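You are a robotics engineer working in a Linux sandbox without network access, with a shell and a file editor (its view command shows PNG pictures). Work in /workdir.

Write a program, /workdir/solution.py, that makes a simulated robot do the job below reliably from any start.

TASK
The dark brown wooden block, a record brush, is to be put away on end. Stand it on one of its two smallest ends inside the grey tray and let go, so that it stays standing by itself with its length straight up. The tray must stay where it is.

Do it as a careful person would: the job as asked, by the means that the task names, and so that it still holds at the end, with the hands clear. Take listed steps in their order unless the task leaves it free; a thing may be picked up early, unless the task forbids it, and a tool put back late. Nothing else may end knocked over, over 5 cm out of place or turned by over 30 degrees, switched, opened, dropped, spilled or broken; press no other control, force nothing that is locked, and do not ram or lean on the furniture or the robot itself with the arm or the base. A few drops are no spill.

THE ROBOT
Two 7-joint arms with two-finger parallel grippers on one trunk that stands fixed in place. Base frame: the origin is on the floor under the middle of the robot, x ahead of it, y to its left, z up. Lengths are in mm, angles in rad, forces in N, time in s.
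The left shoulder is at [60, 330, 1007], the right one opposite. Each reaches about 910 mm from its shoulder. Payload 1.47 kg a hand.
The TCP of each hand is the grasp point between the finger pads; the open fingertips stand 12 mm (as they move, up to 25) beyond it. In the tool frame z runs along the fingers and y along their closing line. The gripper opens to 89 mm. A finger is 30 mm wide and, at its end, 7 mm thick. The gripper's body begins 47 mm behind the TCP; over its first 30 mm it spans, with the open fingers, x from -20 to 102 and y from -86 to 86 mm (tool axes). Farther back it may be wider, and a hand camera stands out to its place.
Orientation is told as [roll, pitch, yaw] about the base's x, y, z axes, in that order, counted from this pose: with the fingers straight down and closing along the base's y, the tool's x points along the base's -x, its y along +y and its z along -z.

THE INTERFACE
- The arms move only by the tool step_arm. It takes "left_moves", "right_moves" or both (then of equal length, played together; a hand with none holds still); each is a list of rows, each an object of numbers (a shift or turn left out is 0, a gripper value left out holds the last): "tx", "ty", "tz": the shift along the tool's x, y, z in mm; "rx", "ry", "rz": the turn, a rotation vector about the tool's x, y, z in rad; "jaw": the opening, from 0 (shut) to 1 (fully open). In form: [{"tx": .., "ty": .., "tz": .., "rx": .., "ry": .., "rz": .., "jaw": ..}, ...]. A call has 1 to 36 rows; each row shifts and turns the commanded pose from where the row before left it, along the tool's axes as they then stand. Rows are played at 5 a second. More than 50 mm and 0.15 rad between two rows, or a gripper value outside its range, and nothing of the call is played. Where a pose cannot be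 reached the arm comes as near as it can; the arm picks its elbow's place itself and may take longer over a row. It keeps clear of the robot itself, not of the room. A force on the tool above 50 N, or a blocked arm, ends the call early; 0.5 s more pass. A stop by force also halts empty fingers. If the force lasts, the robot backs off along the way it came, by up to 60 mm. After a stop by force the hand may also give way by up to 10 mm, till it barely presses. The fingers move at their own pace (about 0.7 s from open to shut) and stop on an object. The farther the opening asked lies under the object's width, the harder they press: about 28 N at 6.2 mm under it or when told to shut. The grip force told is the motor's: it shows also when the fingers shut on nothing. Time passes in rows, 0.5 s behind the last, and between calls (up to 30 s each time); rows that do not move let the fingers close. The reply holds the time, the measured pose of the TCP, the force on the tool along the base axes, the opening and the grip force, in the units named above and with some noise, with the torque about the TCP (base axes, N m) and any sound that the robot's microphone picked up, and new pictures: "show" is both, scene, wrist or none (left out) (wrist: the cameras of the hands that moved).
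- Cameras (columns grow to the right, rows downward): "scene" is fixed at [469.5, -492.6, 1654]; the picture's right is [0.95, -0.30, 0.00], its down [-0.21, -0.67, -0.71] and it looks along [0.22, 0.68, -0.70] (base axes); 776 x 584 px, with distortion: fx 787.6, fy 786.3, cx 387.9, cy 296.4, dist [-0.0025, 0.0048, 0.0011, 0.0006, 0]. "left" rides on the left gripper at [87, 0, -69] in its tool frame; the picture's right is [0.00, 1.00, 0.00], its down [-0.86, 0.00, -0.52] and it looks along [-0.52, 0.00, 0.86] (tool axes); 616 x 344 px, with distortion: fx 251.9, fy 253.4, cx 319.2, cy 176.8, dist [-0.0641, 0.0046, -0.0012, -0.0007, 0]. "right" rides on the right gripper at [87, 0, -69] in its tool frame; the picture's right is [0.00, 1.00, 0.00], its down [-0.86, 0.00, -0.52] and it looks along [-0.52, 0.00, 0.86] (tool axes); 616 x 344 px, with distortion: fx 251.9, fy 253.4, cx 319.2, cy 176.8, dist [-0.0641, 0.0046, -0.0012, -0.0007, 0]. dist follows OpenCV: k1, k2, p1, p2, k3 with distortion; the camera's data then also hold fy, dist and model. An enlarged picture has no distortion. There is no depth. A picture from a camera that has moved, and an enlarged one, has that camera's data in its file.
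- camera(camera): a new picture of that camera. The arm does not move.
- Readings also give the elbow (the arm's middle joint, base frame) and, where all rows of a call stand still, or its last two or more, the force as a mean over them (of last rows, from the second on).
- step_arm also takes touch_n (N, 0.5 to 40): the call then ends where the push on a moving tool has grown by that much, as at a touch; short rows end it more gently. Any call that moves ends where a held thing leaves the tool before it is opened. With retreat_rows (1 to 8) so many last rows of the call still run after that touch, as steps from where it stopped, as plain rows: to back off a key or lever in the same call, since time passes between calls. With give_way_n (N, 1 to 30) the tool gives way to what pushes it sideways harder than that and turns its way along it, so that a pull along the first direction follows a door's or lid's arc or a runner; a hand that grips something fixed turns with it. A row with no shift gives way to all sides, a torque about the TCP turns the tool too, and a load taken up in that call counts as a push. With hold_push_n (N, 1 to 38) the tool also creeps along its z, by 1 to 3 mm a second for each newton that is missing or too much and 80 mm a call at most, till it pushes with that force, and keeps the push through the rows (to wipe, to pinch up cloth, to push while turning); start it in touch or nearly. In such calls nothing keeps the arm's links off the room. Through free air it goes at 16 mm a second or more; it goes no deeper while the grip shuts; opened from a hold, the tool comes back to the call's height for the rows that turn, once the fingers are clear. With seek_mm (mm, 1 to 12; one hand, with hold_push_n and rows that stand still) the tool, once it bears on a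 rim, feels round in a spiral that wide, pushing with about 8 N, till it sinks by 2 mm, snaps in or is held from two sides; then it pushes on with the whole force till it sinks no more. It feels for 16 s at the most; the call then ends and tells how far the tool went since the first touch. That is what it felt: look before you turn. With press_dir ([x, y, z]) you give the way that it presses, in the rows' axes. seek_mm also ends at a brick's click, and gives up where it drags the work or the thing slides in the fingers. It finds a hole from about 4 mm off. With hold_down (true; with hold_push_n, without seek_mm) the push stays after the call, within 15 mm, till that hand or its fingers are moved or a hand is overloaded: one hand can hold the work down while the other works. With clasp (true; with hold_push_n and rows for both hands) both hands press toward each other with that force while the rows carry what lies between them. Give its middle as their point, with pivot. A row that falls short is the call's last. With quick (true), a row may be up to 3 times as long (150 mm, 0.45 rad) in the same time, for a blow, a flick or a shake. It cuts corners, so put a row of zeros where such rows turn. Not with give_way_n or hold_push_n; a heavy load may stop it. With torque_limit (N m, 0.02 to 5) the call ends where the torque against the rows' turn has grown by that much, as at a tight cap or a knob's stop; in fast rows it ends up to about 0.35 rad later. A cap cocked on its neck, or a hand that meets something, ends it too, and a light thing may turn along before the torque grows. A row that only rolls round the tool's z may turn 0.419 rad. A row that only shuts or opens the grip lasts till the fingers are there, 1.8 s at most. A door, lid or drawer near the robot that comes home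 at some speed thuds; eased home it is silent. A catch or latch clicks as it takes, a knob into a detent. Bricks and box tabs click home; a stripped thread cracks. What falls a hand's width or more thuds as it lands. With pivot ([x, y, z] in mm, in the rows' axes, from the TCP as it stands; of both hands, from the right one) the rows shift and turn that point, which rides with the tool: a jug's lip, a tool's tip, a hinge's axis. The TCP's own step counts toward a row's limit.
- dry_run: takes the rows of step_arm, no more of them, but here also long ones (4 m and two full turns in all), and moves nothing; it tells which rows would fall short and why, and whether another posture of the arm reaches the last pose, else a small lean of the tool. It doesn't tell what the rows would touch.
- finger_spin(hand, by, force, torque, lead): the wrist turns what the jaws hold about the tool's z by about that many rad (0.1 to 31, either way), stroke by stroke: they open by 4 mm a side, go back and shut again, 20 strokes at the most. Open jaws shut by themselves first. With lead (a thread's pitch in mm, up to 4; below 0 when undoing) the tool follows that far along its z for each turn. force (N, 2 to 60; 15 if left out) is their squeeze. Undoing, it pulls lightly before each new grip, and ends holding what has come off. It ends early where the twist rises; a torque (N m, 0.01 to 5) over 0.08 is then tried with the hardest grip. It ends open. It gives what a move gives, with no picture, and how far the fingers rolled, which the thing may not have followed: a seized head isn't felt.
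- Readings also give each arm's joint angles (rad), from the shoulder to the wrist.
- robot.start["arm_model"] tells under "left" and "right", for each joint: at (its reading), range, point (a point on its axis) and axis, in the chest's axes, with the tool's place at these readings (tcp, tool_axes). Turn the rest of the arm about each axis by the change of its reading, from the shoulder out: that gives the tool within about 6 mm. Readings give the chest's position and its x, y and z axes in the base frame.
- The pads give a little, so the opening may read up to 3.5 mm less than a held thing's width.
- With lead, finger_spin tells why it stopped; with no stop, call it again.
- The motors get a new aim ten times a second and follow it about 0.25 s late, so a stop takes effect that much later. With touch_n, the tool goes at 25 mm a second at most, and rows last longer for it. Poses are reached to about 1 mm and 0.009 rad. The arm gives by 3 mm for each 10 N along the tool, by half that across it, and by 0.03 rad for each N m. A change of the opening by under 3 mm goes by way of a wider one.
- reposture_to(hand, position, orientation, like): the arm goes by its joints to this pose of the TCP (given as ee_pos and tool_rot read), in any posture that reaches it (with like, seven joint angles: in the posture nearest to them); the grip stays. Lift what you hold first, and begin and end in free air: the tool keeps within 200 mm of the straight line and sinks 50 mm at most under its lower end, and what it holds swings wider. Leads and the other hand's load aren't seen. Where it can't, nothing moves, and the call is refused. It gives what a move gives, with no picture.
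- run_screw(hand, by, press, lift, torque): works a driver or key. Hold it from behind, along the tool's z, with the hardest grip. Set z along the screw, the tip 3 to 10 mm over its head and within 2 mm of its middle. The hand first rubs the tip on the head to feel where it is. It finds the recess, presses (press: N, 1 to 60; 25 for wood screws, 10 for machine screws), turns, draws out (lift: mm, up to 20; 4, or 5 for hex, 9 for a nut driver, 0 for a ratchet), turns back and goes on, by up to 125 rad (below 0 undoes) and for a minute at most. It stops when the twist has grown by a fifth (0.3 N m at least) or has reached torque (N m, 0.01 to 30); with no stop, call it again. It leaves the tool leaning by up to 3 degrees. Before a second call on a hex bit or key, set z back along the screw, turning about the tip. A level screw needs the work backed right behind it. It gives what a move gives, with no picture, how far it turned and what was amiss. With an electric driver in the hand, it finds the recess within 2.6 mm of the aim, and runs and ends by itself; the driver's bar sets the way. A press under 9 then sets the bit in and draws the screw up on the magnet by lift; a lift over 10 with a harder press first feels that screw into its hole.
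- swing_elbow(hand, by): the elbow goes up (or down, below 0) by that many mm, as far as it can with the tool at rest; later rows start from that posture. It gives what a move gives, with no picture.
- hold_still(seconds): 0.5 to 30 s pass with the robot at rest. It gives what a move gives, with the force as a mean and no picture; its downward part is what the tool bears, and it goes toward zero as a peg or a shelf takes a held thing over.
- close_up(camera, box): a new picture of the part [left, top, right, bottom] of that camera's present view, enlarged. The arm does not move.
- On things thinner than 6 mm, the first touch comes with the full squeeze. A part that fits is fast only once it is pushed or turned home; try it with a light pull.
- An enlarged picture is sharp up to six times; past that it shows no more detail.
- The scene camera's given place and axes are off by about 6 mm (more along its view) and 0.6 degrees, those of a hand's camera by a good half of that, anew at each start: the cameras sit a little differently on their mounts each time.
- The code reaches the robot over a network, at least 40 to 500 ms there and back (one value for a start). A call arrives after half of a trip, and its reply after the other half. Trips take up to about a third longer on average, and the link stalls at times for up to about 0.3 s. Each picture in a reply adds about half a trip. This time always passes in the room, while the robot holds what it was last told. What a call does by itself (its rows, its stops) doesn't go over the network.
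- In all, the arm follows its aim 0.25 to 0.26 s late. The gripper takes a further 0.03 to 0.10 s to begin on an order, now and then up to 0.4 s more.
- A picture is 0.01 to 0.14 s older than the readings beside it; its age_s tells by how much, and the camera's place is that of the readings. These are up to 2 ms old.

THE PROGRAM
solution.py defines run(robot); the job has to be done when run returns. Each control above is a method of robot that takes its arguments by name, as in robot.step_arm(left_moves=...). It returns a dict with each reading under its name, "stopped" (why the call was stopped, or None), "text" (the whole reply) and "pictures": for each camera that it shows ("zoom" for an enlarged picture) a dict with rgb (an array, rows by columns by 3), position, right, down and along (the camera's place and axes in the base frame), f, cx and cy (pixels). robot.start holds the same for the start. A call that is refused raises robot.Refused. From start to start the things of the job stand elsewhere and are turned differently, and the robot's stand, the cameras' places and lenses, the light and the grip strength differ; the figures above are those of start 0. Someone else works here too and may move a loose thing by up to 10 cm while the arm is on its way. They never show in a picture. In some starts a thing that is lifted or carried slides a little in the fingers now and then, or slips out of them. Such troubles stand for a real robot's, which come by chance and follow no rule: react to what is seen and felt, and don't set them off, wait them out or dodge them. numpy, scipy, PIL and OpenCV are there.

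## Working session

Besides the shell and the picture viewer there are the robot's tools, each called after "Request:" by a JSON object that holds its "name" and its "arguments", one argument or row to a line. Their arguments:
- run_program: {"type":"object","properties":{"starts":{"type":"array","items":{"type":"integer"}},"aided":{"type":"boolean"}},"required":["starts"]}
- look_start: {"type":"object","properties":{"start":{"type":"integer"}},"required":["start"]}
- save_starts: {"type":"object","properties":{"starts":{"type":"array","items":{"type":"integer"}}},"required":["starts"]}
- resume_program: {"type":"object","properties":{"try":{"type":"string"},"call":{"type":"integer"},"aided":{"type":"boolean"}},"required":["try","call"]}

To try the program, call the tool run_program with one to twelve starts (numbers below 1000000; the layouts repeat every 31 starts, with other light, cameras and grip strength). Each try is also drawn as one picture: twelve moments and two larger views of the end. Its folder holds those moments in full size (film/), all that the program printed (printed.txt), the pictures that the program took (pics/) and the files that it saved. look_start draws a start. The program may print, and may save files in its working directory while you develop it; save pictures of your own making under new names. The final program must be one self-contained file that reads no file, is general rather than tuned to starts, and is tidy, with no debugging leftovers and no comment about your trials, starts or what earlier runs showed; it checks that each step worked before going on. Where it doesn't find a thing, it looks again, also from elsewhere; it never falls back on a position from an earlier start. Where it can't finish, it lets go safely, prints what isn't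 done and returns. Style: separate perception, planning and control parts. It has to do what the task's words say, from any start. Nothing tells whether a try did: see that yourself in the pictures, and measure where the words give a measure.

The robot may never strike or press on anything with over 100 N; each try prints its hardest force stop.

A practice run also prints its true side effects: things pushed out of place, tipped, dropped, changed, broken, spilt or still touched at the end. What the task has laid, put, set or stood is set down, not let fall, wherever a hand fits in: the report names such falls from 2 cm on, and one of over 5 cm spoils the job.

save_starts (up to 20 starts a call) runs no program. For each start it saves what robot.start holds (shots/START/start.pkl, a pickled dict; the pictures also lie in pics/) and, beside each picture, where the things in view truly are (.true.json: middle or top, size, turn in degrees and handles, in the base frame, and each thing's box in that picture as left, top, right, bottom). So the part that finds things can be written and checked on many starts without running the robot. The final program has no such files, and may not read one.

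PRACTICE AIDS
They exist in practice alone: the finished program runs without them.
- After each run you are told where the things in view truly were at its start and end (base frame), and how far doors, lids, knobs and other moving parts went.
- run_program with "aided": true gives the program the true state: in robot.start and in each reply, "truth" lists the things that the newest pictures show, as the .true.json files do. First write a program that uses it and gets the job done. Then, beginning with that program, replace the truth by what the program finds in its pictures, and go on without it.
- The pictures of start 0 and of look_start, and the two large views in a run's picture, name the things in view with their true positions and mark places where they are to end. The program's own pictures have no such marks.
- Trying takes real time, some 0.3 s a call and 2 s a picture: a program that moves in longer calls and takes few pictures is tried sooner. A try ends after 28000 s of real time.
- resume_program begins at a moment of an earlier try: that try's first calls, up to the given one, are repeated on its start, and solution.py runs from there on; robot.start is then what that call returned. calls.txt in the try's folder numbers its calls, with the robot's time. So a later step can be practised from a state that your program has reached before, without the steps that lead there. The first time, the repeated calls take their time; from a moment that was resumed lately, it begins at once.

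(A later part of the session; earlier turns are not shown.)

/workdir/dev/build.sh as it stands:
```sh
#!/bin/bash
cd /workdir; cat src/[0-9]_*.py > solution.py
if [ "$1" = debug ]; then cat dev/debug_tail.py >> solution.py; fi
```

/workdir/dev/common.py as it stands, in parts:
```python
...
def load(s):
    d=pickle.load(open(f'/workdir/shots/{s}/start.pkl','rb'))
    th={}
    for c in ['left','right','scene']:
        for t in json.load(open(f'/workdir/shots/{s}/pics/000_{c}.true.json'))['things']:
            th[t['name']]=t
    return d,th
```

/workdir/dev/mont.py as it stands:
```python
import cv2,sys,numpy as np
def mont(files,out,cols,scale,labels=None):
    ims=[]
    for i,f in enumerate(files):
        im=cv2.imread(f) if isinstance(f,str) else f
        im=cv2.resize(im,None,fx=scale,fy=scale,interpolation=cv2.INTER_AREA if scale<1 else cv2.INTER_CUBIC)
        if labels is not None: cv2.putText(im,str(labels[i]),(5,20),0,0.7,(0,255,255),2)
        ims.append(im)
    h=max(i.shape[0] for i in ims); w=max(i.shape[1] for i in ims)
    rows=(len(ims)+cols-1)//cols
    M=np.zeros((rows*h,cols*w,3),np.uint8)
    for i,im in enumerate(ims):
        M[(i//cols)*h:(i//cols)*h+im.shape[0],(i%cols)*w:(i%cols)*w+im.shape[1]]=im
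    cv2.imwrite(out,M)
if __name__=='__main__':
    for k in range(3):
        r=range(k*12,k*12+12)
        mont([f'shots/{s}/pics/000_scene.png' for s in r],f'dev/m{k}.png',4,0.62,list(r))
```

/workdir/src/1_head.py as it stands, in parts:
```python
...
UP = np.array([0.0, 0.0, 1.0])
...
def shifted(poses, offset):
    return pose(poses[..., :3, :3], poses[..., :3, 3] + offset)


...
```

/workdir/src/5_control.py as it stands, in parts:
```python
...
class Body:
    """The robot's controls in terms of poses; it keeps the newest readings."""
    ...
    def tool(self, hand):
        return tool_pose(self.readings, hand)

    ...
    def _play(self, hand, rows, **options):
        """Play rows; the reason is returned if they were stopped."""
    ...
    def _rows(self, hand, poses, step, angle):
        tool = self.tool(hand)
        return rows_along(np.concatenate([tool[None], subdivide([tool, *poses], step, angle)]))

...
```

Request:
{"name": "run_program", "arguments": {
  "starts": [11,2,3,4,5,7,8,9],
  "aided": true
}}

```text
start 11: the program ran to its end; ended at 97 s after 52 calls; force stops 0; side effects: none; picture: runs/008_start11/film.png
truly, at the start (base frame, mm): record brush middle [879.0, -1.0, 866.0], turned 92.0 degrees; recycling tray middle [686.0, 120.0, 865.0], turned 45.0 degrees; stapler arm middle [524.0, 225.0, 891.0], turned to -0.0 degrees (shut 0.0, open 9.0); tape dispenser middle [375.0, 375.0, 886.0], turned -45.0 degrees; stapler middle [523.0, 226.0, 866.0], turned -45.0 degrees; ink pad middle [262.0, 474.0, 856.0], turned -45.0 degrees; cash box right latch middle [631.0, 429.0, 907.0], turned to 0.2 degrees (shut 0.0, open 100.0)
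truly, at the end (base frame, mm): record brush middle [670.0, 107.0, 906.0], turned -123.0 degrees; recycling tray middle [686.0, 120.0, 865.0], turned 45.0 degrees; stapler arm middle [524.0, 225.0, 891.0], turned to -0.0 degrees (shut 0.0, open 9.0); tape dispenser middle [375.0, 375.0, 886.0], turned -45.0 degrees; stapler middle [523.0, 226.0, 866.0], turned -45.0 degrees; ink pad middle [262.0, 474.0, 856.0], turned -45.0 degrees; cash box right latch middle [631.0, 429.0, 907.0], turned to 0.2 degrees (shut 0.0, open 100.0); cash box left latch middle [528.0, 531.0, 907.0], turned to 0.2 degrees (shut 0.0, open 100.0); cash box lid middle [643.0, 543.0, 928.0], turned to -0.2 degrees (shut 0.0, open 100.0); postal scale tare button middle [410.0, 629.0, 869.0], slid to -0.0 (shut 0.0, open 2.0)
truly, parts that move: stapler arm turns from 0 (shut) to 9 (open) degrees: -0 at the start, -0 to -0 on the way, -0 at the end; cash box right latch turns from 0 (shut) to 100 (open) degrees: 0.2 at the start, 0.2 to 0.2 on the way, 0.2 at the end; cash box left latch turns from 0 (shut) to 100 (open) degrees: 0.2 at the start, 0.2 to 0.2 on the way, 0.2 at the end; cash box lid turns from 0 (shut) to 100 (open) degrees: -0.2 at the start, -0.2 to -0.2 on the way, -0.2 at the end; postal scale tare button slides from 0 (shut) to 2 (open) mm: -0 at the start, -0 to -0 on the way, -0 at the end
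Trying again: a move was stopped in row 4 (right hand): the held thing left the tool; the commanded pose is now the measured one
Done: the brush stands on end in the tray.

start 2: the program ran to its end; ended at 63 s after 34 calls; force stops 0; side effects: none; picture: runs/008_start2/film.png
truly, at the start (base frame, mm): record brush middle [805.0, -131.0, 866.0], turned -154.0 degrees; recycling tray middle [721.0, 85.0, 865.0], turned 45.0 degrees; stapler arm middle [560.0, 190.0, 891.0], turned to -0.0 degrees (shut 0.0, open 9.0); stapler middle [559.0, 191.0, 866.0], turned -45.0 degrees; tape dispenser middle [410.0, 339.0, 886.0], turned -45.0 degrees; ink pad middle [297.0, 438.0, 856.0], turned -45.0 degrees
truly, at the end (base frame, mm): record brush middle [719.0, 86.0, 906.0], turned 73.0 degrees; recycling tray middle [721.0, 85.0, 865.0], turned 45.0 degrees; stapler arm middle [560.0, 190.0, 891.0], turned to -0.0 degrees (shut 0.0, open 9.0); tape dispenser middle [410.0, 339.0, 886.0], turned -45.0 degrees; stapler middle [559.0, 191.0, 866.0], turned -45.0 degrees; ink pad middle [297.0, 438.0, 856.0], turned -45.0 degrees; cash box left latch middle [563.0, 496.0, 907.0], turned to 0.2 degrees (shut 0.0, open 100.0); rubber stamp middle [223.0, 498.0, 882.0], turned -45.0 degrees; cash box right latch middle [666.0, 393.0, 907.0], turned to 0.2 degrees (shut 0.0, open 100.0); postal scale tare button middle [445.0, 593.0, 869.0], slid to -0.0 (shut 0.0, open 2.0); cash box lid middle [678.0, 508.0, 928.0], turned to -0.2 degrees (shut 0.0, open 100.0)
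truly, parts that move: stapler arm turns from 0 (shut) to 9 (open) degrees: -0 at the start, -0 to -0 on the way, -0 at the end; cash box left latch turns from 0 (shut) to 100 (open) degrees: 0.2 at the start, 0.2 to 0.2 on the way, 0.2 at the end; cash box right latch turns from 0 (shut) to 100 (open) degrees: 0.2 at the start, 0.2 to 0.2 on the way, 0.2 at the end; postal scale tare button slides from 0 (shut) to 2 (open) mm: -0 at the start, -0 to -0 on the way, -0 at the end; cash box lid turns from 0 (shut) to 100 (open) degrees: -0.2 at the start, -0.2 to -0.2 on the way, -0.2 at the end
Done: the brush stands on end in the tray.

start 3: the program ran to its end; ended at 79 s after 49 calls; force stops 0; side effects: none; picture: runs/008_start3/film.png
truly, at the start (base frame, mm): record brush middle [809.0, 212.0, 866.0], turned 27.0 degrees; recycling tray middle [651.0, 155.0, 865.0], turned 45.0 degrees; stapler arm middle [489.0, 261.0, 891.0], turned to -0.0 degrees (shut 0.0, open 9.0); tape dispenser middle [339.0, 410.0, 886.0], turned -45.0 degrees; stapler middle [488.0, 262.0, 866.0], turned -45.0 degrees; ink pad middle [226.0, 509.0, 856.0], turned -45.0 degrees; cash box right latch middle [595.0, 464.0, 907.0], turned to 0.2 degrees (shut 0.0, open 100.0); cash box left latch middle [493.0, 567.0, 907.0], turned to 0.2 degrees (shut 0.0, open 100.0); cash box lid middle [607.0, 579.0, 928.0], turned to -0.2 degrees (shut 0.0, open 100.0); postal scale tare button middle [374.0, 664.0, 869.0], slid to -0.0 (shut 0.0, open 2.0)
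truly, at the end (base frame, mm): record brush middle [647.0, 145.0, 906.0], turned -137.0 degrees; recycling tray middle [650.0, 155.0, 865.0], turned 45.0 degrees; stapler arm middle [489.0, 261.0, 891.0], turned to -0.0 degrees (shut 0.0, open 9.0); stapler middle [488.0, 262.0, 866.0], turned -45.0 degrees; cash box right latch middle [595.0, 464.0, 907.0], turned to 0.2 degrees (shut 0.0, open 100.0); tape dispenser middle [339.0, 410.0, 886.0], turned -45.0 degrees; cash box lid middle [607.0, 579.0, 928.0], turned to -0.2 degrees (shut 0.0, open 100.0); cash box left latch middle [493.0, 567.0, 907.0], turned to 0.2 degrees (shut 0.0, open 100.0); cash box middle [595.0, 566.0, 879.0], turned -45.0 degrees
truly, parts that move: stapler arm turns from 0 (shut) to 9 (open) degrees: -0 at the start, -0 to -0 on the way, -0 at the end; cash box right latch turns from 0 (shut) to 100 (open) degrees: 0.2 at the start, 0.2 to 0.2 on the way, 0.2 at the end; cash box left latch turns from 0 (shut) to 100 (open) degrees: 0.2 at the start, 0.2 to 0.2 on the way, 0.2 at the end; cash box lid turns from 0 (shut) to 100 (open) degrees: -0.2 at the start, -0.2 to -0.2 on the way, -0.2 at the end; postal scale tare button slides from 0 (shut) to 2 (open) mm: -0 at the start, -0 to -0 on the way, -0 at the end
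Trying again: a move was stopped in row 7 (left hand): the held thing left the tool; the commanded pose is now the measured one
Done: the brush stands on end in the tray.

start 4: the program ran to its end; ended at 70 s after 34 calls; force stops 0; side effects: none; picture: runs/008_start4/film.png
truly, at the start (base frame, mm): record brush middle [870.0, 18.0, 866.0], turned -126.0 degrees; recycling tray middle [651.0, 155.0, 865.0], turned 45.0 degrees; stapler arm middle [489.0, 261.0, 891.0], turned to -0.0 degrees (shut 0.0, open 9.0); stapler middle [488.0, 262.0, 866.0], turned -45.0 degrees; tape dispenser middle [339.0, 410.0, 886.0], turned -45.0 degrees; ink pad middle [226.0, 509.0, 856.0], turned -45.0 degrees; cash box right latch middle [595.0, 464.0, 907.0], turned to 0.2 degrees (shut 0.0, open 100.0); cash box left latch middle [493.0, 567.0, 907.0], turned to 0.2 degrees (shut 0.0, open 100.0)
truly, at the end (base frame, mm): record brush middle [649.0, 156.0, 906.0], turned 70.0 degrees; recycling tray middle [651.0, 155.0, 865.0], turned 45.0 degrees; stapler arm middle [489.0, 261.0, 891.0], turned to -0.0 degrees (shut 0.0, open 9.0); stapler middle [488.0, 262.0, 866.0], turned -45.0 degrees; tape dispenser middle [339.0, 410.0, 886.0], turned -45.0 degrees; cash box right latch middle [595.0, 464.0, 907.0], turned to 0.2 degrees (shut 0.0, open 100.0); cash box left latch middle [493.0, 567.0, 907.0], turned to 0.2 degrees (shut 0.0, open 100.0); ink pad middle [226.0, 509.0, 856.0], turned -45.0 degrees; cash box lid middle [607.0, 579.0, 928.0], turned to -0.2 degrees (shut 0.0, open 100.0)
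truly, parts that move: stapler arm turns from 0 (shut) to 9 (open) degrees: -0 at the start, -0 to -0 on the way, -0 at the end; cash box right latch turns from 0 (shut) to 100 (open) degrees: 0.2 at the start, 0.2 to 0.2 on the way, 0.2 at the end; cash box left latch turns from 0 (shut) to 100 (open) degrees: 0.2 at the start, 0.2 to 0.2 on the way, 0.2 at the end; cash box lid turns from 0 (shut) to 100 (open) degrees: -0.2 at the start, -0.2 to -0.2 on the way, -0.2 at the end
Done: the brush stands on end in the tray.

start 5: the program ran to its end; ended at 119 s after 69 calls; force stops 0; side effects: none; picture: runs/008_start5/film.png
truly, at the start (base frame, mm): record brush middle [794.0, -73.0, 866.0], turned 122.0 degrees; recycling tray middle [721.0, 85.0, 865.0], turned 45.0 degrees; tape dispenser middle [410.0, 339.0, 886.0], turned -45.0 degrees; stapler arm middle [560.0, 190.0, 891.0], turned to -0.0 degrees (shut 0.0, open 9.0); stapler middle [559.0, 191.0, 866.0], turned -45.0 degrees; ink pad middle [297.0, 438.0, 856.0], turned -45.0 degrees; rubber stamp middle [223.0, 498.0, 882.0], turned -45.0 degrees; cash box right latch middle [666.0, 393.0, 907.0], turned to 0.2 degrees (shut 0.0, open 100.0); cash box left latch middle [563.0, 496.0, 907.0], turned to 0.2 degrees (shut 0.0, open 100.0)
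truly, at the end (base frame, mm): record brush middle [717.0, 82.0, 906.0], turned 138.0 degrees; recycling tray middle [721.0, 85.0, 865.0], turned 45.0 degrees; stapler arm middle [560.0, 190.0, 891.0], turned to -0.0 degrees (shut 0.0, open 9.0); stapler middle [559.0, 191.0, 866.0], turned -45.0 degrees; tape dispenser middle [410.0, 339.0, 886.0], turned -45.0 degrees; ink pad middle [297.0, 438.0, 856.0], turned -45.0 degrees; cash box left latch middle [563.0, 496.0, 907.0], turned to 0.2 degrees (shut 0.0, open 100.0); cash box right latch middle [666.0, 393.0, 907.0], turned to 0.2 degrees (shut 0.0, open 100.0); rubber stamp middle [223.0, 498.0, 882.0], turned -45.0 degrees; postal scale tare button middle [445.0, 593.0, 869.0], slid to -0.0 (shut 0.0, open 2.0); cash box lid middle [678.0, 508.0, 928.0], turned to -0.2 degrees (shut 0.0, open 100.0)
truly, parts that move: stapler arm turns from 0 (shut) to 9 (open) degrees: -0 at the start, -0 to -0 on the way, -0 at the end; cash box right latch turns from 0 (shut) to 100 (open) degrees: 0.2 at the start, 0.2 to 0.2 on the way, 0.2 at the end; cash box left latch turns from 0 (shut) to 100 (open) degrees: 0.2 at the start, 0.2 to 0.2 on the way, 0.2 at the end; postal scale tare button slides from 0 (shut) to 2 (open) mm: -0 at the start, -0 to -0 on the way, -0 at the end; cash box lid turns from 0 (shut) to 100 (open) degrees: -0.2 at the start, -0.2 to -0.2 on the way, -0.2 at the end
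Trying again: a move was stopped in row 9 (right hand): the held thing left the tool; the commanded pose is now the measured one
Done: the brush stands on end in the tray.

start 7: the program ran to its end; ended at 111 s after 66 calls; force stops 0; side effects: none; picture: runs/008_start7/film.png
truly, at the start (base frame, mm): record brush middle [821.0, 1.0, 866.0], turned -151.0 degrees; recycling tray middle [721.0, 85.0, 865.0], turned 45.0 degrees; stapler arm middle [560.0, 190.0, 891.0], turned to -0.0 degrees (shut 0.0, open 9.0); tape dispenser middle [410.0, 339.0, 886.0], turned -45.0 degrees; stapler middle [559.0, 191.0, 866.0], turned -45.0 degrees; ink pad middle [297.0, 438.0, 856.0], turned -45.0 degrees
truly, at the end (base frame, mm): record brush middle [717.0, 86.0, 906.0], turned 2.0 degrees; recycling tray middle [720.0, 86.0, 865.0], turned 46.0 degrees; stapler arm middle [560.0, 190.0, 891.0], turned to -0.0 degrees (shut 0.0, open 9.0); stapler middle [559.0, 191.0, 866.0], turned -45.0 degrees; tape dispenser middle [410.0, 339.0, 886.0], turned -45.0 degrees; ink pad middle [297.0, 438.0, 856.0], turned -45.0 degrees; cash box right latch middle [666.0, 393.0, 907.0], turned to 0.2 degrees (shut 0.0, open 100.0); cash box left latch middle [563.0, 496.0, 907.0], turned to 0.2 degrees (shut 0.0, open 100.0); postal scale tare button middle [445.0, 593.0, 869.0], slid to -0.0 (shut 0.0, open 2.0); cash box lid middle [678.0, 508.0, 928.0], turned to -0.2 degrees (shut 0.0, open 100.0)
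truly, parts that move: stapler arm turns from 0 (shut) to 9 (open) degrees: -0 at the start, -0 to -0 on the way, -0 at the end; cash box left latch turns from 0 (shut) to 100 (open) degrees: 0.2 at the start, 0.2 to 0.2 on the way, 0.2 at the end; cash box right latch turns from 0 (shut) to 100 (open) degrees: 0.2 at the start, 0.2 to 0.2 on the way, 0.2 at the end; postal scale tare button slides from 0 (shut) to 2 (open) mm: -0 at the start, -0 to -0 on the way, -0 at the end; cash box lid turns from 0 (shut) to 100 (open) degrees: -0.2 at the start, -0.2 to -0.2 on the way, -0.2 at the end
Trying again: a move was stopped in row 7 (left hand): the held thing left the tool; the commanded pose is now the measured one
Done: the brush stands on end in the tray.

start 8: the program ran to its end; ended at 75 s after 48 calls; force stops 0; side effects: none; picture: runs/008_start8/film.png
truly, at the start (base frame, mm): record brush middle [792.0, -78.0, 866.0], turned -82.0 degrees; recycling tray middle [686.0, 120.0, 865.0], turned 45.0 degrees; stapler arm middle [524.0, 225.0, 891.0], turned to -0.0 degrees (shut 0.0, open 9.0); stapler middle [523.0, 226.0, 866.0], turned -45.0 degrees; tape dispenser middle [375.0, 375.0, 886.0], turned -45.0 degrees; ink pad middle [262.0, 474.0, 856.0], turned -45.0 degrees
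truly, at the end (base frame, mm): record brush middle [688.0, 120.0, 906.0], turned -158.0 degrees; recycling tray middle [686.0, 120.0, 865.0], turned 45.0 degrees; stapler arm middle [524.0, 225.0, 891.0], turned to -0.0 degrees (shut 0.0, open 9.0); stapler middle [523.0, 226.0, 866.0], turned -45.0 degrees; cash box right latch middle [631.0, 429.0, 907.0], turned to 0.2 degrees (shut 0.0, open 100.0); tape dispenser middle [375.0, 375.0, 886.0], turned -45.0 degrees
truly, parts that move: stapler arm turns from 0 (shut) to 9 (open) degrees: -0 at the start, -0 to -0 on the way, -0 at the end; cash box right latch turns from 0 (shut) to 100 (open) degrees: 0.2 at the start, 0.2 to 0.2 on the way, 0.2 at the end; cash box lid turns from 0 (shut) to 100 (open) degrees: -0.2 at the start, -0.2 to -0.2 on the way, -0.2 at the end; cash box left latch turns from 0 (shut) to 100 (open) degrees: 0.2 at the start, 0.2 to 0.2 on the way, 0.2 at the end
Trying again: a move was stopped in row 4 (left hand): the held thing left the tool; the commanded pose is now the measured one
Done: the brush stands on end in the tray.

start 9: the program ran to its end; ended at 161 s after 110 calls; force stops 0; side effects: none; picture: runs/008_start9/film.png
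truly, at the start (base frame, mm): record brush middle [790.0, 6.0, 866.0], turned -3.0 degrees; recycling tray middle [686.0, 120.0, 865.0], turned 45.0 degrees; stapler arm middle [524.0, 225.0, 891.0], turned to -0.0 degrees (shut 0.0, open 9.0); stapler middle [523.0, 226.0, 866.0], turned -45.0 degrees; tape dispenser middle [375.0, 375.0, 886.0], turned -45.0 degrees; ink pad middle [262.0, 474.0, 856.0], turned -45.0 degrees
truly, at the end (base frame, mm): record brush middle [691.0, 116.0, 906.0], turned 121.0 degrees; recycling tray middle [686.0, 120.0, 865.0], turned 45.0 degrees; stapler arm middle [524.0, 225.0, 891.0], turned to -0.0 degrees (shut 0.0, open 9.0); stapler middle [523.0, 226.0, 866.0], turned -45.0 degrees; cash box right latch middle [631.0, 429.0, 907.0], turned to 0.2 degrees (shut 0.0, open 100.0); cash box lid middle [643.0, 543.0, 928.0], turned to -0.2 degrees (shut 0.0, open 100.0); tape dispenser middle [375.0, 375.0, 886.0], turned -45.0 degrees; cash box left latch middle [528.0, 531.0, 907.0], turned to 0.2 degrees (shut 0.0, open 100.0); cash box middle [630.0, 531.0, 879.0], turned -45.0 degrees
truly, parts that move: stapler arm turns from 0 (shut) to 9 (open) degrees: -0 at the start, -0 to -0 on the way, -0 at the end; cash box right latch turns from 0 (shut) to 100 (open) degrees: 0.2 at the start, 0.2 to 0.2 on the way, 0.2 at the end; cash box lid turns from 0 (shut) to 100 (open) degrees: -0.2 at the start, -0.2 to -0.2 on the way, -0.2 at the end; cash box left latch turns from 0 (shut) to 100 (open) degrees: 0.2 at the start, 0.2 to 0.2 on the way, 0.2 at the end
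Trying again: a move was stopped in row 4 (left hand): the held thing left the tool; the commanded pose is now the measured one
Done: the brush stands on end in the tray.
```

```bash
cd /workdir/runs; for s in 11 3 5 7 8 9; do echo "== $s"; grep -v "grasp (" 008_start$s/trace.txt | sed 's/ tray \[.*//; s/([0-9.]*s)//; s/step_arm stopped: stopped in//' | cut -c1-170; done
```

```text
== 11
#0 survey : [882.4  -3.2 863.9] yaw 93 el 0.0 | err [ 3.4 -2.2 -2.1] yaw 1.0 truetilt 0
#7 find_brush : [878.4   0.4 863.9] yaw 93 el 0.0 | err [-0.6  1.4 -2.1] yaw 0.8 truetilt 0
#9 find_brush : [879.3  -0.5 860.6] yaw 93 el 0.0 | err [ 0.3  0.5 -5.4] yaw 0.9 truetilt 0
#13 straddle : True z 873.5 q [-0.   1.3  0.8  0.9  0.1  0.1 -1. ]
#15 sight_hold : d -4.8 h 28.3 sl 26.0 w 34.1 held d -2.0 h 28.4 sl 27.0 [912.5   8.8 862.1] yaw 45 el 0.2 | err [ 1.5  1.8 -3.9] yaw 0.9 truetilt 0
#16 choose_carry : upright True goal [671.6 119.7 954.9] head 16 slack 43 z [ 908.1 1036.1]
   #17  row 4 (right hand): the held thing left the tool; the comma [0.9, 0.4, 0.4] [0.4, -0.5, 0.0]
#22 find_brush : [908.6   6.7 860.8] yaw 42 el 0.1 | err [ 0.6  2.7 -5.2] yaw 1.1 truetilt 0
#24 find_brush : [908.8   5.5 860.8] yaw 42 el 0.1 | err [ 0.8  1.5 -5.2] yaw 1.1 truetilt 0
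#28 straddle : True z 872.7 q [ 0.1  1.3  0.7  0.9  0.1 -0.  -0.8]
#30 sight_hold : d 6.1 h 26.7 sl 25.8 w 33.8 held d 6.0 h 28.4 sl 27.0 [912.9   2.6 862. ] yaw 36 el 0.2 | err [ 2.9  1.6 -4. ] yaw -0.2 truetilt 0
#31 choose_carry : upright True goal [673.1 116.8 946.9] head 56 slack 46 z [ 908.1 1028.1]
#33 sight_hold : d 6.1 h 27.2 sl 26.2 w 33.8 held d 6.0 h 28.4 sl 27.0 [913.1   3.9 893.8] yaw 36 el 0.1 | err [ 2.1  1.9 -4.2] yaw -0.2 truetilt 0
#36 sight_hold : d 3.9 h 24.0 sl 20.5 w 33.8 held d 6.0 h 28.4 sl 27.0 [679.5 124.  982.7] yaw -117 el -89.0 | err [ 0.5  1.  -2.3] yaw 10.6 truetilt 92
#37 choose_carry : upright True goal [667.9 104.7 949.1] head 56 slack 36 z [1028.9 1029.1]
#39 sight_hold : d 4.0 h 23.5 sl 20.2 w 33.8 held d 3.7 h 25.8 sl 21.7 [672.3 112.1 980.1] yaw -139 el -88.9 | err [ 1.3  2.1 -3.9] yaw -10.9 truetilt 87
   #46  row 14 (right hand): the force on the tool changed by as mu [-0.5, 0.1, 0.3] [-0.3, 0.2, 0.7]
#46 lower : dz 1.1 F [-0.3, 0.2, 0.7]
#47 sight_hold : d 3.8 h 24.5 sl 20.8 w 33.8 held d 3.7 h 25.8 sl 21.7 [673.2 112.3 901.7] yaw -106 el -89.1 | err [ 1.2  2.3 -4.3] yaw 12.1 truetilt 87
#52 find_brush : [671.6 108.4 900.9] yaw -102 el -89.1 | err [ 1.6  1.4 -5.1] yaw 21.4 truetilt 90
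== 3
#0 survey : [804.1 212.9 865.3] yaw 25 el 0.0 | err [-4.9  0.9 -0.7] yaw -2.1 truetilt 0
#7 find_brush : [811.4 211.8 865.3] yaw 26 el 0.0 | err [ 2.4 -0.2 -0.7] yaw -1.5 truetilt 0
#9 find_brush : [809.2 211.6 864.8] yaw 26 el 0.0 | err [ 0.2 -0.4 -1.2] yaw -0.5 truetilt 0
#13 straddle : True z 879.2 q [ 0.8  0.8 -0.7  1.6 -0.6  0.3  1.5]
#15 sight_hold : d 22.2 h 31.5 sl 39.4 w 33.9 held d 22.0 h 30.9 sl 38.0 [809.1 211.5 864.3] yaw 27 el -0.2 | err [ 0.1 -0.5 -1.7] yaw -0.4 truetilt 0
#16 choose_carry : upright True goal [635.4 162.6 935. ] head -57 slack 212 z [ 965.  1016.3]
   #17  row 7 (left hand): the held thing left the tool; the comman [-0.1, -0.1, 0.5] [-0.4, 0.5, 0.8]
#22 find_brush : [767.5 232.4 864.8] yaw 19 el 0.0 | err [ 2.5 -0.6 -2.2] yaw 0.1 truetilt 90
#24 find_brush : [765.8 231.6 864.8] yaw 19 el 0.0 | err [ 0.8 -1.4 -2.2] yaw -0.2 truetilt 90
#28 straddle : True z 880.3 q [ 0.8  0.7 -0.7  1.7 -0.5  0.4  1.4]
#30 sight_hold : d 24.4 h 26.1 sl 33.4 w 31.8 held d 22.0 h 31.9 sl 45.0 [767.8 242.8 864.9] yaw 37 el 0.2 | err [ 5.8  3.8 -2.1] yaw -0.2 truetilt 90
#31 choose_carry : upright True goal [634.2 163.5 935. ] head -57 slack 229 z [ 965.8 1016.3]
#33 sight_hold : d 24.7 h 29.8 sl 39.4 w 31.8 held d 22.0 h 31.9 sl 45.0 [768.1 243.2 950.4] yaw 37 el 0.2 | err [ 5.1  4.2 -1.6] yaw -0.3 truetilt 90
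#34 choose_carry : upright True goal [632.3 166.5 934.1] head -57 slack 243 z [ 966.2 1015.4]
#36 sight_hold : d 24.2 h 30.3 sl 37.6 w 31.8 held d 23.0 h 35.4 sl 51.0 [642.3 150.6 986.1] yaw 136 el -88.9 | err [-0.7  0.6 -5.9] yaw 16.5 truetilt 90
   #43  row 15 (left hand): the force on the tool changed by as muc [0.5, -0.5, 0.0] [0.0, -0.1, -0.4]
#43 lower : dz -2.4 F [0.5, -0.5, 0.0]
#44 sight_hold : d 22.3 h 32.5 sl 38.0 w 31.8 held d 23.0 h 35.4 sl 51.0 [642.5 150.7 902.3] yaw 111 el -88.8 | err [-0.5  0.7 -5.7] yaw -14.4 truetilt 90
#49 find_brush : [648.  144.9 904.8] yaw 125 el -90.0 | err [ 1.  -0.1 -1.2] yaw 82.0 truetilt 90
== 5
#0 survey : [787.2 -72.3 871.1] yaw 122 el 0.0 | err [-6.8  0.7  5.1] yaw 0.0 truetilt 0
#7 find_brush : [793.4 -73.4 871.1] yaw 124 el 0.0 | err [-0.6 -0.4  5.1] yaw 2.1 truetilt 0
#9 find_brush : [ 873.3 -129.   871.1] yaw 126 el 0.0 | err [-1.7 -0.   5.1] yaw 3.0 truetilt 0
#17 find_brush : [ 874.7 -131.1  871.1] yaw 124 el 0.0 | err [-0.3 -2.1  5.1] yaw 1.3 truetilt 0
#19 find_brush : [ 874.8 -129.5  863.2] yaw 124 el 0.0 | err [-0.2 -0.5 -2.8] yaw 0.8 truetilt 0
#23 straddle : True z 876.0 q [ 0.7  1.2 -0.8  1.1 -0.3  0.4  1.3]
#25 sight_hold : d 18.3 h 29.4 sl 33.3 w 34.2 held d 14.0 h 29.7 sl 32.0 [ 896.8 -125.7  863.1] yaw -20 el -0.3 | err [ 3.8 -0.7 -2.9] yaw 0.6 truetilt 0
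#26 choose_carry : upright True goal [714.5  73.9 941.4] head 62 slack 44 z [ 912.4 1022.7]
#28 sight_hold : d 18.5 h 33.5 sl 36.2 w 34.2 held d 14.0 h 29.7 sl 32.0 [ 896.1 -126.3  897.7] yaw -20 el -0.3 | err [ 3.1 -1.3 -3.3] yaw 0.5 truetilt 0
   #29  row 9 (right hand): the held thing left the tool; the comma [-0.6, 0.0, -0.2] [0.9, 0.1, 0.4]
#33 find_brush : [879.8 -28.2 863.2] yaw 173 el 0.0 | err [ 1.8 -0.2 -3.8] yaw -0.6 truetilt 90
#39 find_brush : [881.8 -28.  863.2] yaw 174 el 0.0 | err [ 3.8  0.  -3.8] yaw -0.2 truetilt 90
#41 find_brush : [878.8 -28.3 863.2] yaw 173 el 0.0 | err [ 0.8 -0.3 -3.8] yaw -0.9 truetilt 90
#45 straddle : True z 876.6 q [ 0.7  1.2 -0.6  1.1 -0.1  0.   0.7]
#47 sight_hold : d 28.3 h 30.9 sl 37.1 w 31.8 held d 22.0 h 29.7 sl 32.0 [883.2 -22.3 862.8] yaw 5 el -0.0 | err [ 5.2  0.7 -4.2] yaw -0.0 truetilt 90
#48 choose_carry : upright True goal [715.8  77.5 933.5] head 52 slack 52 z [ 912.  1014.7]
#50 sight_hold : d 27.7 h 27.0 sl 33.4 w 31.8 held d 22.0 h 29.7 sl 32.0 [883.4 -22.6 898.6] yaw 5 el -0.0 | err [ 4.4  0.4 -4.4] yaw -0.0 truetilt 90
#53 sight_hold : d 24.7 h 27.8 sl 32.4 w 31.8 held d 22.0 h 29.7 sl 32.0 [723.7  89.7 983.5] yaw -118 el -88.8 | err [ 2.7  3.7 -3.5] yaw -6.0 truetilt 90
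#54 choose_carry : upright True goal [715.   81.5 936.8] head 42 slack 39 z [1013.8 1014. ]
#56 sight_hold : d 24.3 h 28.1 sl 32.2 w 31.8 held d 18.6 h 26.2 sl 27.3 [721.5  87.2 981.1] yaw -138 el -89.1 | err [ 2.5  2.2 -5.9] yaw -0.0 truetilt 90
   #63  row 16 (right hand): the force on the tool changed by as mu [0.0, -0.1, -0.5] [0.5, -0.7, 0.4]
#63 lower : dz -2.0 F [0.5, -0.7, 0.4]
#64 sight_hold : d 25.1 h 29.5 sl 33.8 w 31.8 held d 18.6 h 26.2 sl 27.3 [722.9  87.4 901.3] yaw -137 el -89.1 | err [ 1.9  1.4 -5.7] yaw -0.5 truetilt 90
#69 find_brush : [717.3  83.8 903.2] yaw -139 el -90.0 | err [ 0.3  1.8 -2.8] yaw 82.9 truetilt 90
== 7
#0 survey : [821.4  -0.5 865.3] yaw 27 el 0.0 | err [ 0.4 -1.5 -0.7] yaw -1.5 truetilt 0
#7 find_brush : [820.2   0.5 866.2] yaw 29 el 0.0 | err [-0.8 -0.5  0.2] yaw 0.4 truetilt 0
#9 find_brush : [869.2  80.4 866.2] yaw 29 el 0.0 | err [-0.8  0.4  0.2] yaw -1.0 truetilt 0
#17 find_brush : [869.4  81.7 866.2] yaw 29 el 0.0 | err [-0.6  1.7  0.2] yaw -0.7 truetilt 0
#19 find_brush : [870.5  80.7 862.8] yaw 29 el 0.0 | err [ 0.5  0.7 -3.2] yaw -1.3 truetilt 0
#23 straddle : True z 884.3 q [ 0.6  1.1 -0.4  1.1 -0.2  0.2  0.7]
#25 sight_hold : d 32.6 h 30.6 sl 25.7 w 34.0 held d 30.0 h 36.9 sl 38.0 [885.9  73.2 863.5] yaw -2 el 0.0 | err [ 8.9  0.2 -2.5] yaw -0.7 truetilt 0
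#26 choose_carry : upright True goal [710.1 103.4 925.1] head -60 slack 127 z [ 968.7 1006.4]
   #27  row 7 (left hand): the held thing left the tool; the comman [0.4, 0.1, -0.4] [0.3, -0.5, 0.2]
#32 find_brush : [886.6  56.6 862.9] yaw 46 el 0.1 | err [ 1.6  0.6 -3.1] yaw -0.9 truetilt 0
#39 find_brush : [887.1  56.2 862.9] yaw 47 el 0.1 | err [ 2.1  0.2 -3.1] yaw 0.4 truetilt 0
#41 find_brush : [885.6  57.  862.9] yaw 47 el 0.1 | err [ 0.6  1.  -3.1] yaw 0.2 truetilt 0
#45 straddle : True z 882.3 q [ 0.2  1.2  0.5  0.9  0.2  0.1 -0.8]
#47 sight_hold : d 7.3 h 34.7 sl 31.6 w 33.8 held d 6.0 h 35.7 sl 32.0 [889.6  55.8 863. ] yaw 41 el -0.2 | err [ 2.6  1.8 -3. ] yaw -0.8 truetilt 0
#48 choose_carry : upright True goal [701.4  84.9 949.1] head 2 slack 47 z [ 917.8 1030.4]
#50 sight_hold : d 8.3 h 36.6 sl 33.2 w 33.8 held d 6.0 h 35.7 sl 32.0 [890.4  55.6 897.9] yaw 41 el -0.2 | err [ 2.4  1.6 -3.1] yaw -0.8 truetilt 0
#53 sight_hold : d 7.8 h 34.9 sl 31.9 w 33.8 held d 6.0 h 35.7 sl 32.0 [719.9  86.  984.6] yaw 167 el -89.1 | err [ 2.9  1.  -2.4] yaw -27.4 truetilt 89
   #60  row 14 (right hand): the force on the tool changed by as mu [0.8, 0.5, 0.5] [0.0, -0.2, 0.9]
#60 lower : dz 0.2 F [0.0, -0.2, 0.9]
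#61 sight_hold : d 8.0 h 36.0 sl 32.7 w 33.8 held d 6.0 h 35.7 sl 32.0 [720.4  86.9 903.1] yaw 149 el -89.3 | err [ 3.4 -0.1 -2.9] yaw -31.0 truetilt 89
#66 find_brush : [717.3  85.5 907. ] yaw 149 el -89.3 | err [ 0.3 -0.5  1. ] yaw -32.6 truetilt 90
== 8
#0 survey : [794.  -79.8 863.2] yaw 99 el 0.0 | err [ 2.  -1.8 -2.8] yaw 1.0 truetilt 0
#7 find_brush : [793.8 -79.7 863.2] yaw 98 el 0.0 | err [ 1.8 -1.7 -2.8] yaw 0.0 truetilt 0
#9 find_brush : [792.  -78.2 864.1] yaw 98 el 0.0 | err [-0.  -0.2 -1.9] yaw -0.1 truetilt 0
#13 straddle : True z 880.0 q [ 0.1  1.1  0.6  1.   0.3  0.4 -1.2]
#15 sight_hold : d 25.1 h 30.9 sl 34.7 w 34.1 held d 22.0 h 30.9 sl 38.0 [803.1 -82.1 865.9] yaw -64 el 0.4 | err [ 2.1 -4.1 -0.1] yaw -0.0 truetilt 0
#16 choose_carry : upright True goal [675.4 117.  934.4] head 22 slack 162 z [ 914.2 1015.7]
   #17  row 4 (left hand): the held thing left the tool; the comman [-1.1, -0.2, -0.6] [-0.2, 1.3, 0.8]
#22 find_brush : [799.8 -70.7 864.6] yaw -67 el 0.4 | err [ 0.8 -1.7 -1.4] yaw -0.0 truetilt 0
#24 find_brush : [799.2 -69.3 864.6] yaw -67 el 0.4 | err [ 0.2 -0.3 -1.4] yaw 0.2 truetilt 0
#28 straddle : True z 879.7 q [ 0.   1.1  0.6  1.1  0.3  0.4 -1.1]
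#30 sight_hold : d 23.1 h 30.6 sl 35.8 w 34.0 held d 22.0 h 30.9 sl 38.0 [803.2 -69.9 865.2] yaw -61 el 0.2 | err [ 1.2 -1.9 -0.8] yaw 0.3 truetilt 0
#31 choose_carry : upright True goal [675.7 115.6 934.4] head 22 slack 161 z [ 914.1 1015.7]
#33 sight_hold : d 21.7 h 29.9 sl 33.8 w 34.0 held d 22.0 h 30.9 sl 38.0 [803.4 -70.  899.9] yaw -61 el 0.3 | err [ 1.4 -2.  -1.1] yaw 0.2 truetilt 0
#35 sight_hold : d 22.6 h 32.0 sl 36.4 w 34.0 held d 22.0 h 30.9 sl 38.0 [689.5 121.1 983.9] yaw -165 el -88.8 | err [ 0.5  0.1 -2.1] yaw 19.0 truetilt 89
   #42  row 14 (left hand): the force on the tool changed by as muc [-0.4, 0.1, 1.2] [0.1, 0.0, 0.4]
#42 lower : dz -0.3 F [-0.4, 0.1, 1.2]
#43 sight_hold : d 22.0 h 32.0 sl 35.9 w 34.0 held d 22.0 h 30.9 sl 38.0 [689.1 120.5 904. ] yaw -137 el -89.4 | err [ 1.1  0.5 -2. ] yaw 29.7 truetilt 90
#48 find_brush : [690.  120.9 904.4] yaw -132 el -89.4 | err [ 2.   0.9 -1.6] yaw 26.1 truetilt 90
== 9
#0 survey : [791.5   5.  863.8] yaw 177 el 0.0 | err [ 1.5 -1.  -2.2] yaw 0.2 truetilt 0
#7 find_brush : [792.3   5.9 863.9] yaw 177 el 0.0 | err [ 2.3 -0.1 -2.1] yaw 0.3 truetilt 0
#9 find_brush : [790.5   6.3 861.2] yaw 177 el 0.0 | err [ 0.5  0.3 -4.8] yaw 0.3 truetilt 0
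#13 straddle : True z 877.4 q [ 0.7  0.8 -0.4  1.5 -0.2  0.1  0.6]
#15 sight_hold : d 22.3 h 27.4 sl 41.4 w 33.8 held d 22.0 h 31.9 sl 45.0 [792.1   2.6 862.5] yaw -8 el 0.3 | err [ 2.1 -0.4 -3.5] yaw -0.3 truetilt 0
#16 choose_carry : upright True goal [680.6 133.9 931.5] head -58 slack 179 z [ 912.3 1012.8]
#18 sight_hold : d 24.1 h 55.8 sl 39.8 w 33.8 held d 22.0 h 31.9 sl 45.0 [791.5   2.8 895.1] yaw -8 el 0.3 | err [ 5.5 -0.2 22.1] yaw 0.7 truetilt 8
#19 choose_carry : upright False goal [760.6 -14.1 905.3] head -5 slack 90 z [921.  919.3]
#21 sight_hold : d 24.4 h 55.9 sl 40.1 w 33.8 held d 25.6 h 60.0 sl 43.5 [787.7   3.8 877.5] yaw -8 el -1.2 | err [ 0.7 -0.2 -6.5] yaw 0.7 truetilt 8
#23 sight_hold : d 23.9 h 55.6 sl 39.5 w 33.8 held d 25.6 h 60.0 sl 43.5 [786.4 -17.2 875.4] yaw -6 el -0.0 | err [ 1.4 -0.2 -6.6] yaw 1.0 truetilt 7
   #30  row 18 (left hand): the force on the tool changed by as muc [-2.0, -0.3, 1.4] [-0.8, -0.2, 0.1]
#30 lower : dz -4.7 F [-2.0, -0.3, 1.4]
#35 find_brush : [791.1 -16.8 861.4] yaw -6 el 0.1 | err [ 3.1  0.2 -4.6] yaw 0.5 truetilt 0
#37 find_brush : [788.6 -16.7 861.4] yaw -6 el 0.1 | err [ 0.6  0.3 -4.6] yaw 0.5 truetilt 0
#41 straddle : True z 876.2 q [ 0.9  0.9 -0.6  1.5 -0.3  0.   0.9]
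#43 sight_hold : d 23.4 h 30.4 sl 38.9 w 34.2 held d 22.0 h 30.9 sl 38.0 [788.5 -17.7 862.2] yaw -6 el -0.0 | err [ 1.5  0.3 -3.8] yaw 0.4 truetilt 0
#44 choose_carry : upright True goal [679.2 134.1 931.5] head -48 slack 181 z [ 911.2 1012.7]
#46 sight_hold : d 32.4 h 62.8 sl 41.0 w 34.2 held d 22.0 h 30.9 sl 38.0 [789.1 -18.7 896.2] yaw -6 el -0.2 | err [ 8.1 -0.7 27.2] yaw 0.3 truetilt 2
#47 choose_carry : upright False goal [760.8 -16.  908.7] head -6 slack 96 z [923.7 922.7]
#49 sight_hold : d 32.2 h 62.7 sl 40.7 w 34.2 held d 30.5 h 63.5 sl 40.0 [782.1 -17.9 876.9] yaw -6 el 1.8 | err [ 1.1  0.1 -5.1] yaw 0.3 truetilt 2
#51 sight_hold : d 32.8 h 62.9 sl 41.2 w 34.2 held d 30.5 h 63.5 sl 40.0 [782.4 -15.9 874.9] yaw -6 el 0.2 | err [ 1.4  0.1 -5.1] yaw 0.4 truetilt 3
   #58  row 15 (left hand): the force on the tool changed by as muc [-0.1, -0.4, 0.8] [-0.2, -0.3, 0.5]
#58 lower : dz -0.9 F [-0.1, -0.4, 0.8]
#63 find_brush : [784.3 -19.7 861.3] yaw -6 el -0.1 | err [ 3.3 -0.7 -4.7] yaw -0.3 truetilt 0
#65 find_brush : [781.5 -19.6 861.3] yaw -6 el -0.1 | err [ 0.5 -0.6 -4.7] yaw -0.4 truetilt 0
#69 straddle : True z 876.4 q [ 0.9  0.9 -0.6  1.6 -0.2 -0.   0.9]
#71 sight_hold : d 22.5 h 31.4 sl 39.6 w 33.8 held d 22.0 h 30.9 sl 38.0 [781.7 -18.7 862.2] yaw -6 el 0.1 | err [ 0.7  0.3 -3.8] yaw -0.4 truetilt 0
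#72 choose_carry : upright True goal [679.1 134.6 931.5] head -48 slack 181 z [ 911.2 1012.7]
   #73  row 4 (left hand): the held thing left the tool; the comman [0.4, 0.1, 0.4] [0.0, 0.3, -0.3]
#78 find_brush : [776.7 -13.8 861.4] yaw -5 el -0.0 | err [ 2.7  0.2 -4.6] yaw -0.1 truetilt 0
#80 find_brush : [774.2 -14.1 861.2] yaw -5 el -0.0 | err [ 0.2 -0.1 -4.8] yaw -0.2 truetilt 0
#84 straddle : True z 876.4 q [ 0.9  0.8 -0.5  1.5 -0.2  0.1  0.7]
#86 sight_hold : d 21.7 h 28.8 sl 43.2 w 34.1 held d 22.0 h 31.9 sl 45.0 [774.6 -13.2 862.5] yaw -5 el 0.1 | err [ 0.6 -0.2 -3.5] yaw -0.0 truetilt 0
#87 choose_carry : upright True goal [680.9 137.4 931.3] head -58 slack 180 z [ 912.1 1012.6]
#89 sight_hold : d 21.6 h 28.9 sl 43.4 w 34.1 held d 22.0 h 31.9 sl 45.0 [773.8 -13.4 895.4] yaw -5 el -0.0 | err [ 0.8 -0.4 -3.6] yaw -0.0 truetilt 0
#92 sight_hold : d 19.4 h 29.5 sl 44.1 w 34.1 held d 22.0 h 31.9 sl 45.0 [687.4 123.5 981.9] yaw 122 el -88.8 | err [ 1.4 -3.5  1.9] yaw 0.7 truetilt 89
#93 choose_carry : upright True goal [685.2 125.4 931.3] head -59 slack 172 z [1012.2 1012.1]
#95 sight_hold : d 18.8 h 28.0 sl 42.7 w 34.1 held d 22.0 h 31.9 sl 45.0 [695.  112.6 980.8] yaw 143 el -89.2 | err [ 2.  -3.4  1.8] yaw 0.2 truetilt 89
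   #102  row 7 (left hand): the force on the tool changed by as much [-0.1, 0.1, 0.6] [-0.3, 0.7, 0.7]
#102 lower : dz 7.3 F [-0.1, 0.1, 0.6]
#105 sight_hold : d 19.2 h 29.4 sl 43.8 w 34.1 held d 22.0 h 31.9 sl 45.0 [693.1 112.3 908.4] yaw 115 el -89.2 | err [ 2.1 -2.7  2.4] yaw 2.5 truetilt 89
#110 find_brush : [694.5 110.6 901.3] yaw 117 el -89.2 | err [ 3.5 -5.4 -4.7] yaw -4.1 truetilt 90
```

```bash
cd /workdir; cat src/1_head.py src/2_perception.py src/3_perception.py src/4_planning.py src/5_control.py > solution.py; cat >> solution.py <<'E'

def run(robot):
    b = Body(robot); h = "left"
    def tell(tag):
        r = b.readings; t = r.get("truth") or []
        if isinstance(t, dict): t = t.get("things", [])
        x = next((x for x in t if x["name"] == "record brush"), {})
        print(tag, r["clock"], r[h + "_ee_pos"][2], r[h + "_grip_width"], r[h + "_finger_force"], r[h + "_force"], x.get("centre"), x.get("tilt"))
    tell("s")
    for i in range(14):
        st = b._play(h, b._rows(h, [shifted(b.tool(h), 4 * UP)], 4.1, .1))
        tell(str(st)[:20])
        if st: break
E
```

```text
(no output)
```

Request:
{"name": "resume_program", "arguments": {
  "try": "008_start9",
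  "call": 15,
  "aided": true
}}

```text
start 9: the program ran to its end; ended at 40 s after 14 calls; force stops 0; side effects: record brush is still touched; picture: runs/009_start9/film.png
truly, at the start (base frame, mm): record brush middle [790.0, 6.0, 866.0], turned -3.0 degrees; recycling tray middle [686.0, 120.0, 865.0], turned 45.0 degrees; stapler arm middle [524.0, 225.0, 891.0], turned to -0.0 degrees (shut 0.0, open 9.0); stapler middle [523.0, 226.0, 866.0], turned -45.0 degrees; tape dispenser middle [375.0, 375.0, 886.0], turned -45.0 degrees; ink pad middle [262.0, 474.0, 856.0], turned -45.0 degrees
truly, at the end (base frame, mm): record brush middle [788.0, 4.0, 901.0], turned -8.0 degrees; recycling tray middle [686.0, 120.0, 865.0], turned 45.0 degrees; stapler middle [523.0, 226.0, 866.0], turned -45.0 degrees; stapler arm middle [524.0, 225.0, 891.0], turned to -0.0 degrees (shut 0.0, open 9.0); cash box right latch middle [631.0, 429.0, 907.0], turned to 0.2 degrees (shut 0.0, open 100.0)
truly, parts that move: stapler arm turns from 0 (shut) to 9 (open) degrees: -0 at the start, -0 to -0 on the way, -0 at the end; cash box right latch turns from 0 (shut) to 100 (open) degrees: 0.2 at the start, 0.2 to 0.2 on the way, 0.2 at the end
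s 27.3 878.3 34.0 22.6 [0.7, 0.8, 3.0] [789.0, 3.0, 866.0] 0
None 28.4 880.7 34.0 23.1 [0.0, 0.0, -1.4] [789.0, 3.0, 868.0] 0
None 29.3 885.1 34.0 23.0 [0.2, -0.8, -1.1] [789.0, 3.0, 873.0] 0
None 30.2 888.9 34.0 23.5 [0.1, -0.4, -0.6] [789.0, 3.0, 876.0] 0
None 31.1 893.3 34.0 23.4 [-0.1, -0.5, 0.2] [789.0, 3.0, 881.0] 0
None 32.0 897.8 34.0 7.2 [0.1, 0.1, -0.1] [787.0, 4.0, 866.0] 0
None 33.0 901.7 34.0 23.0 [0.3, 0.2, 0.1] [787.0, 4.0, 870.0] 0
None 33.9 905.8 34.0 22.8 [0.4, 0.0, -0.2] [787.0, 4.0, 874.0] 0
None 34.8 909.0 34.0 22.8 [0.1, 0.1, -0.6] [787.0, 4.0, 877.0] 0
None 35.6 913.2 34.0 22.8 [0.5, 0.2, -0.2] [787.0, 4.0, 882.0] 0
None 36.5 917.4 34.0 23.0 [0.5, -0.7, -1.0] [787.0, 4.0, 886.0] 0
None 37.4 921.3 34.0 22.9 [-0.2, 0.4, -0.3] [787.0, 4.0, 889.0] 0
None 38.2 924.4 34.0 22.4 [-0.3, -0.7, -0.9] [787.0, 4.0, 893.0] 0
None 39.1 928.7 34.0 22.8 [-0.1, 0.9, -0.4] [787.0, 4.0, 897.0] 0
None 40.0 932.6 34.0 22.7 [-0.1, -0.5, -0.3] [787.0, 4.0, 901.0] 0
```

```bash
cd /workdir; dev/build.sh; cd dev; cat > t12.py <<'E'
from replay import *
ims=[];lab=[]
for s in sys.argv[1:]:
    L=pickle.load(open(f'/workdir/runs/{s}/log.pkl','rb'))
    z=[(k,r['pictures']['zoom']) for n,k,r in L if n=='close_up'][-3:]
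    a=np.vstack([cv2.resize(p['rgb'],(400,int(400*p['rgb'].shape[0]/p['rgb'].shape[1]))) for k,p in z[:2]]);b=cv2.resize(z[2][1]['rgb'],None,fx=.75,fy=.75)
    im=np.zeros((520,400+440,3),'u1');a=a[:520];b=b[:520,70:510];im[:len(a),:400]=a;im[:len(b),400:400+b.shape[1]]=b
    ims.append(im[...,::-1].copy());lab.append(s);print(s,[(p['rgb'].shape,p['f']) for k,p in z])
mont(ims,'m5.png',3,.75,lab)
E
python t12.py 008_start{11,2,3,4,5,7,8,9}
```

```text
008_start11 [((346, 616, 3), 825.3), ((346, 616, 3), 809.0), ((584, 776, 3), 3163.5)]
008_start2 [((346, 616, 3), 734.9), ((346, 616, 3), 714.5), ((584, 776, 3), 2993.2)]
008_start3 [((346, 616, 3), 692.5), ((346, 616, 3), 668.8), ((584, 776, 3), 3531.5)]
008_start4 [((346, 616, 3), 787.7), ((346, 616, 3), 761.7), ((584, 776, 3), 3118.7)]
008_start5 [((346, 616, 3), 739.8), ((346, 616, 3), 711.7), ((584, 776, 3), 2638.9)]
008_start7 [((346, 616, 3), 848.6), ((346, 616, 3), 836.8), ((584, 776, 3), 3267.1)]
008_start8 [((346, 616, 3), 682.5), ((346, 616, 3), 703.3), ((584, 776, 3), 4290.5)]
008_start9 [((346, 616, 3), 715.6), ((346, 616, 3), 693.6), ((584, 776, 3), 2709.0)]
```

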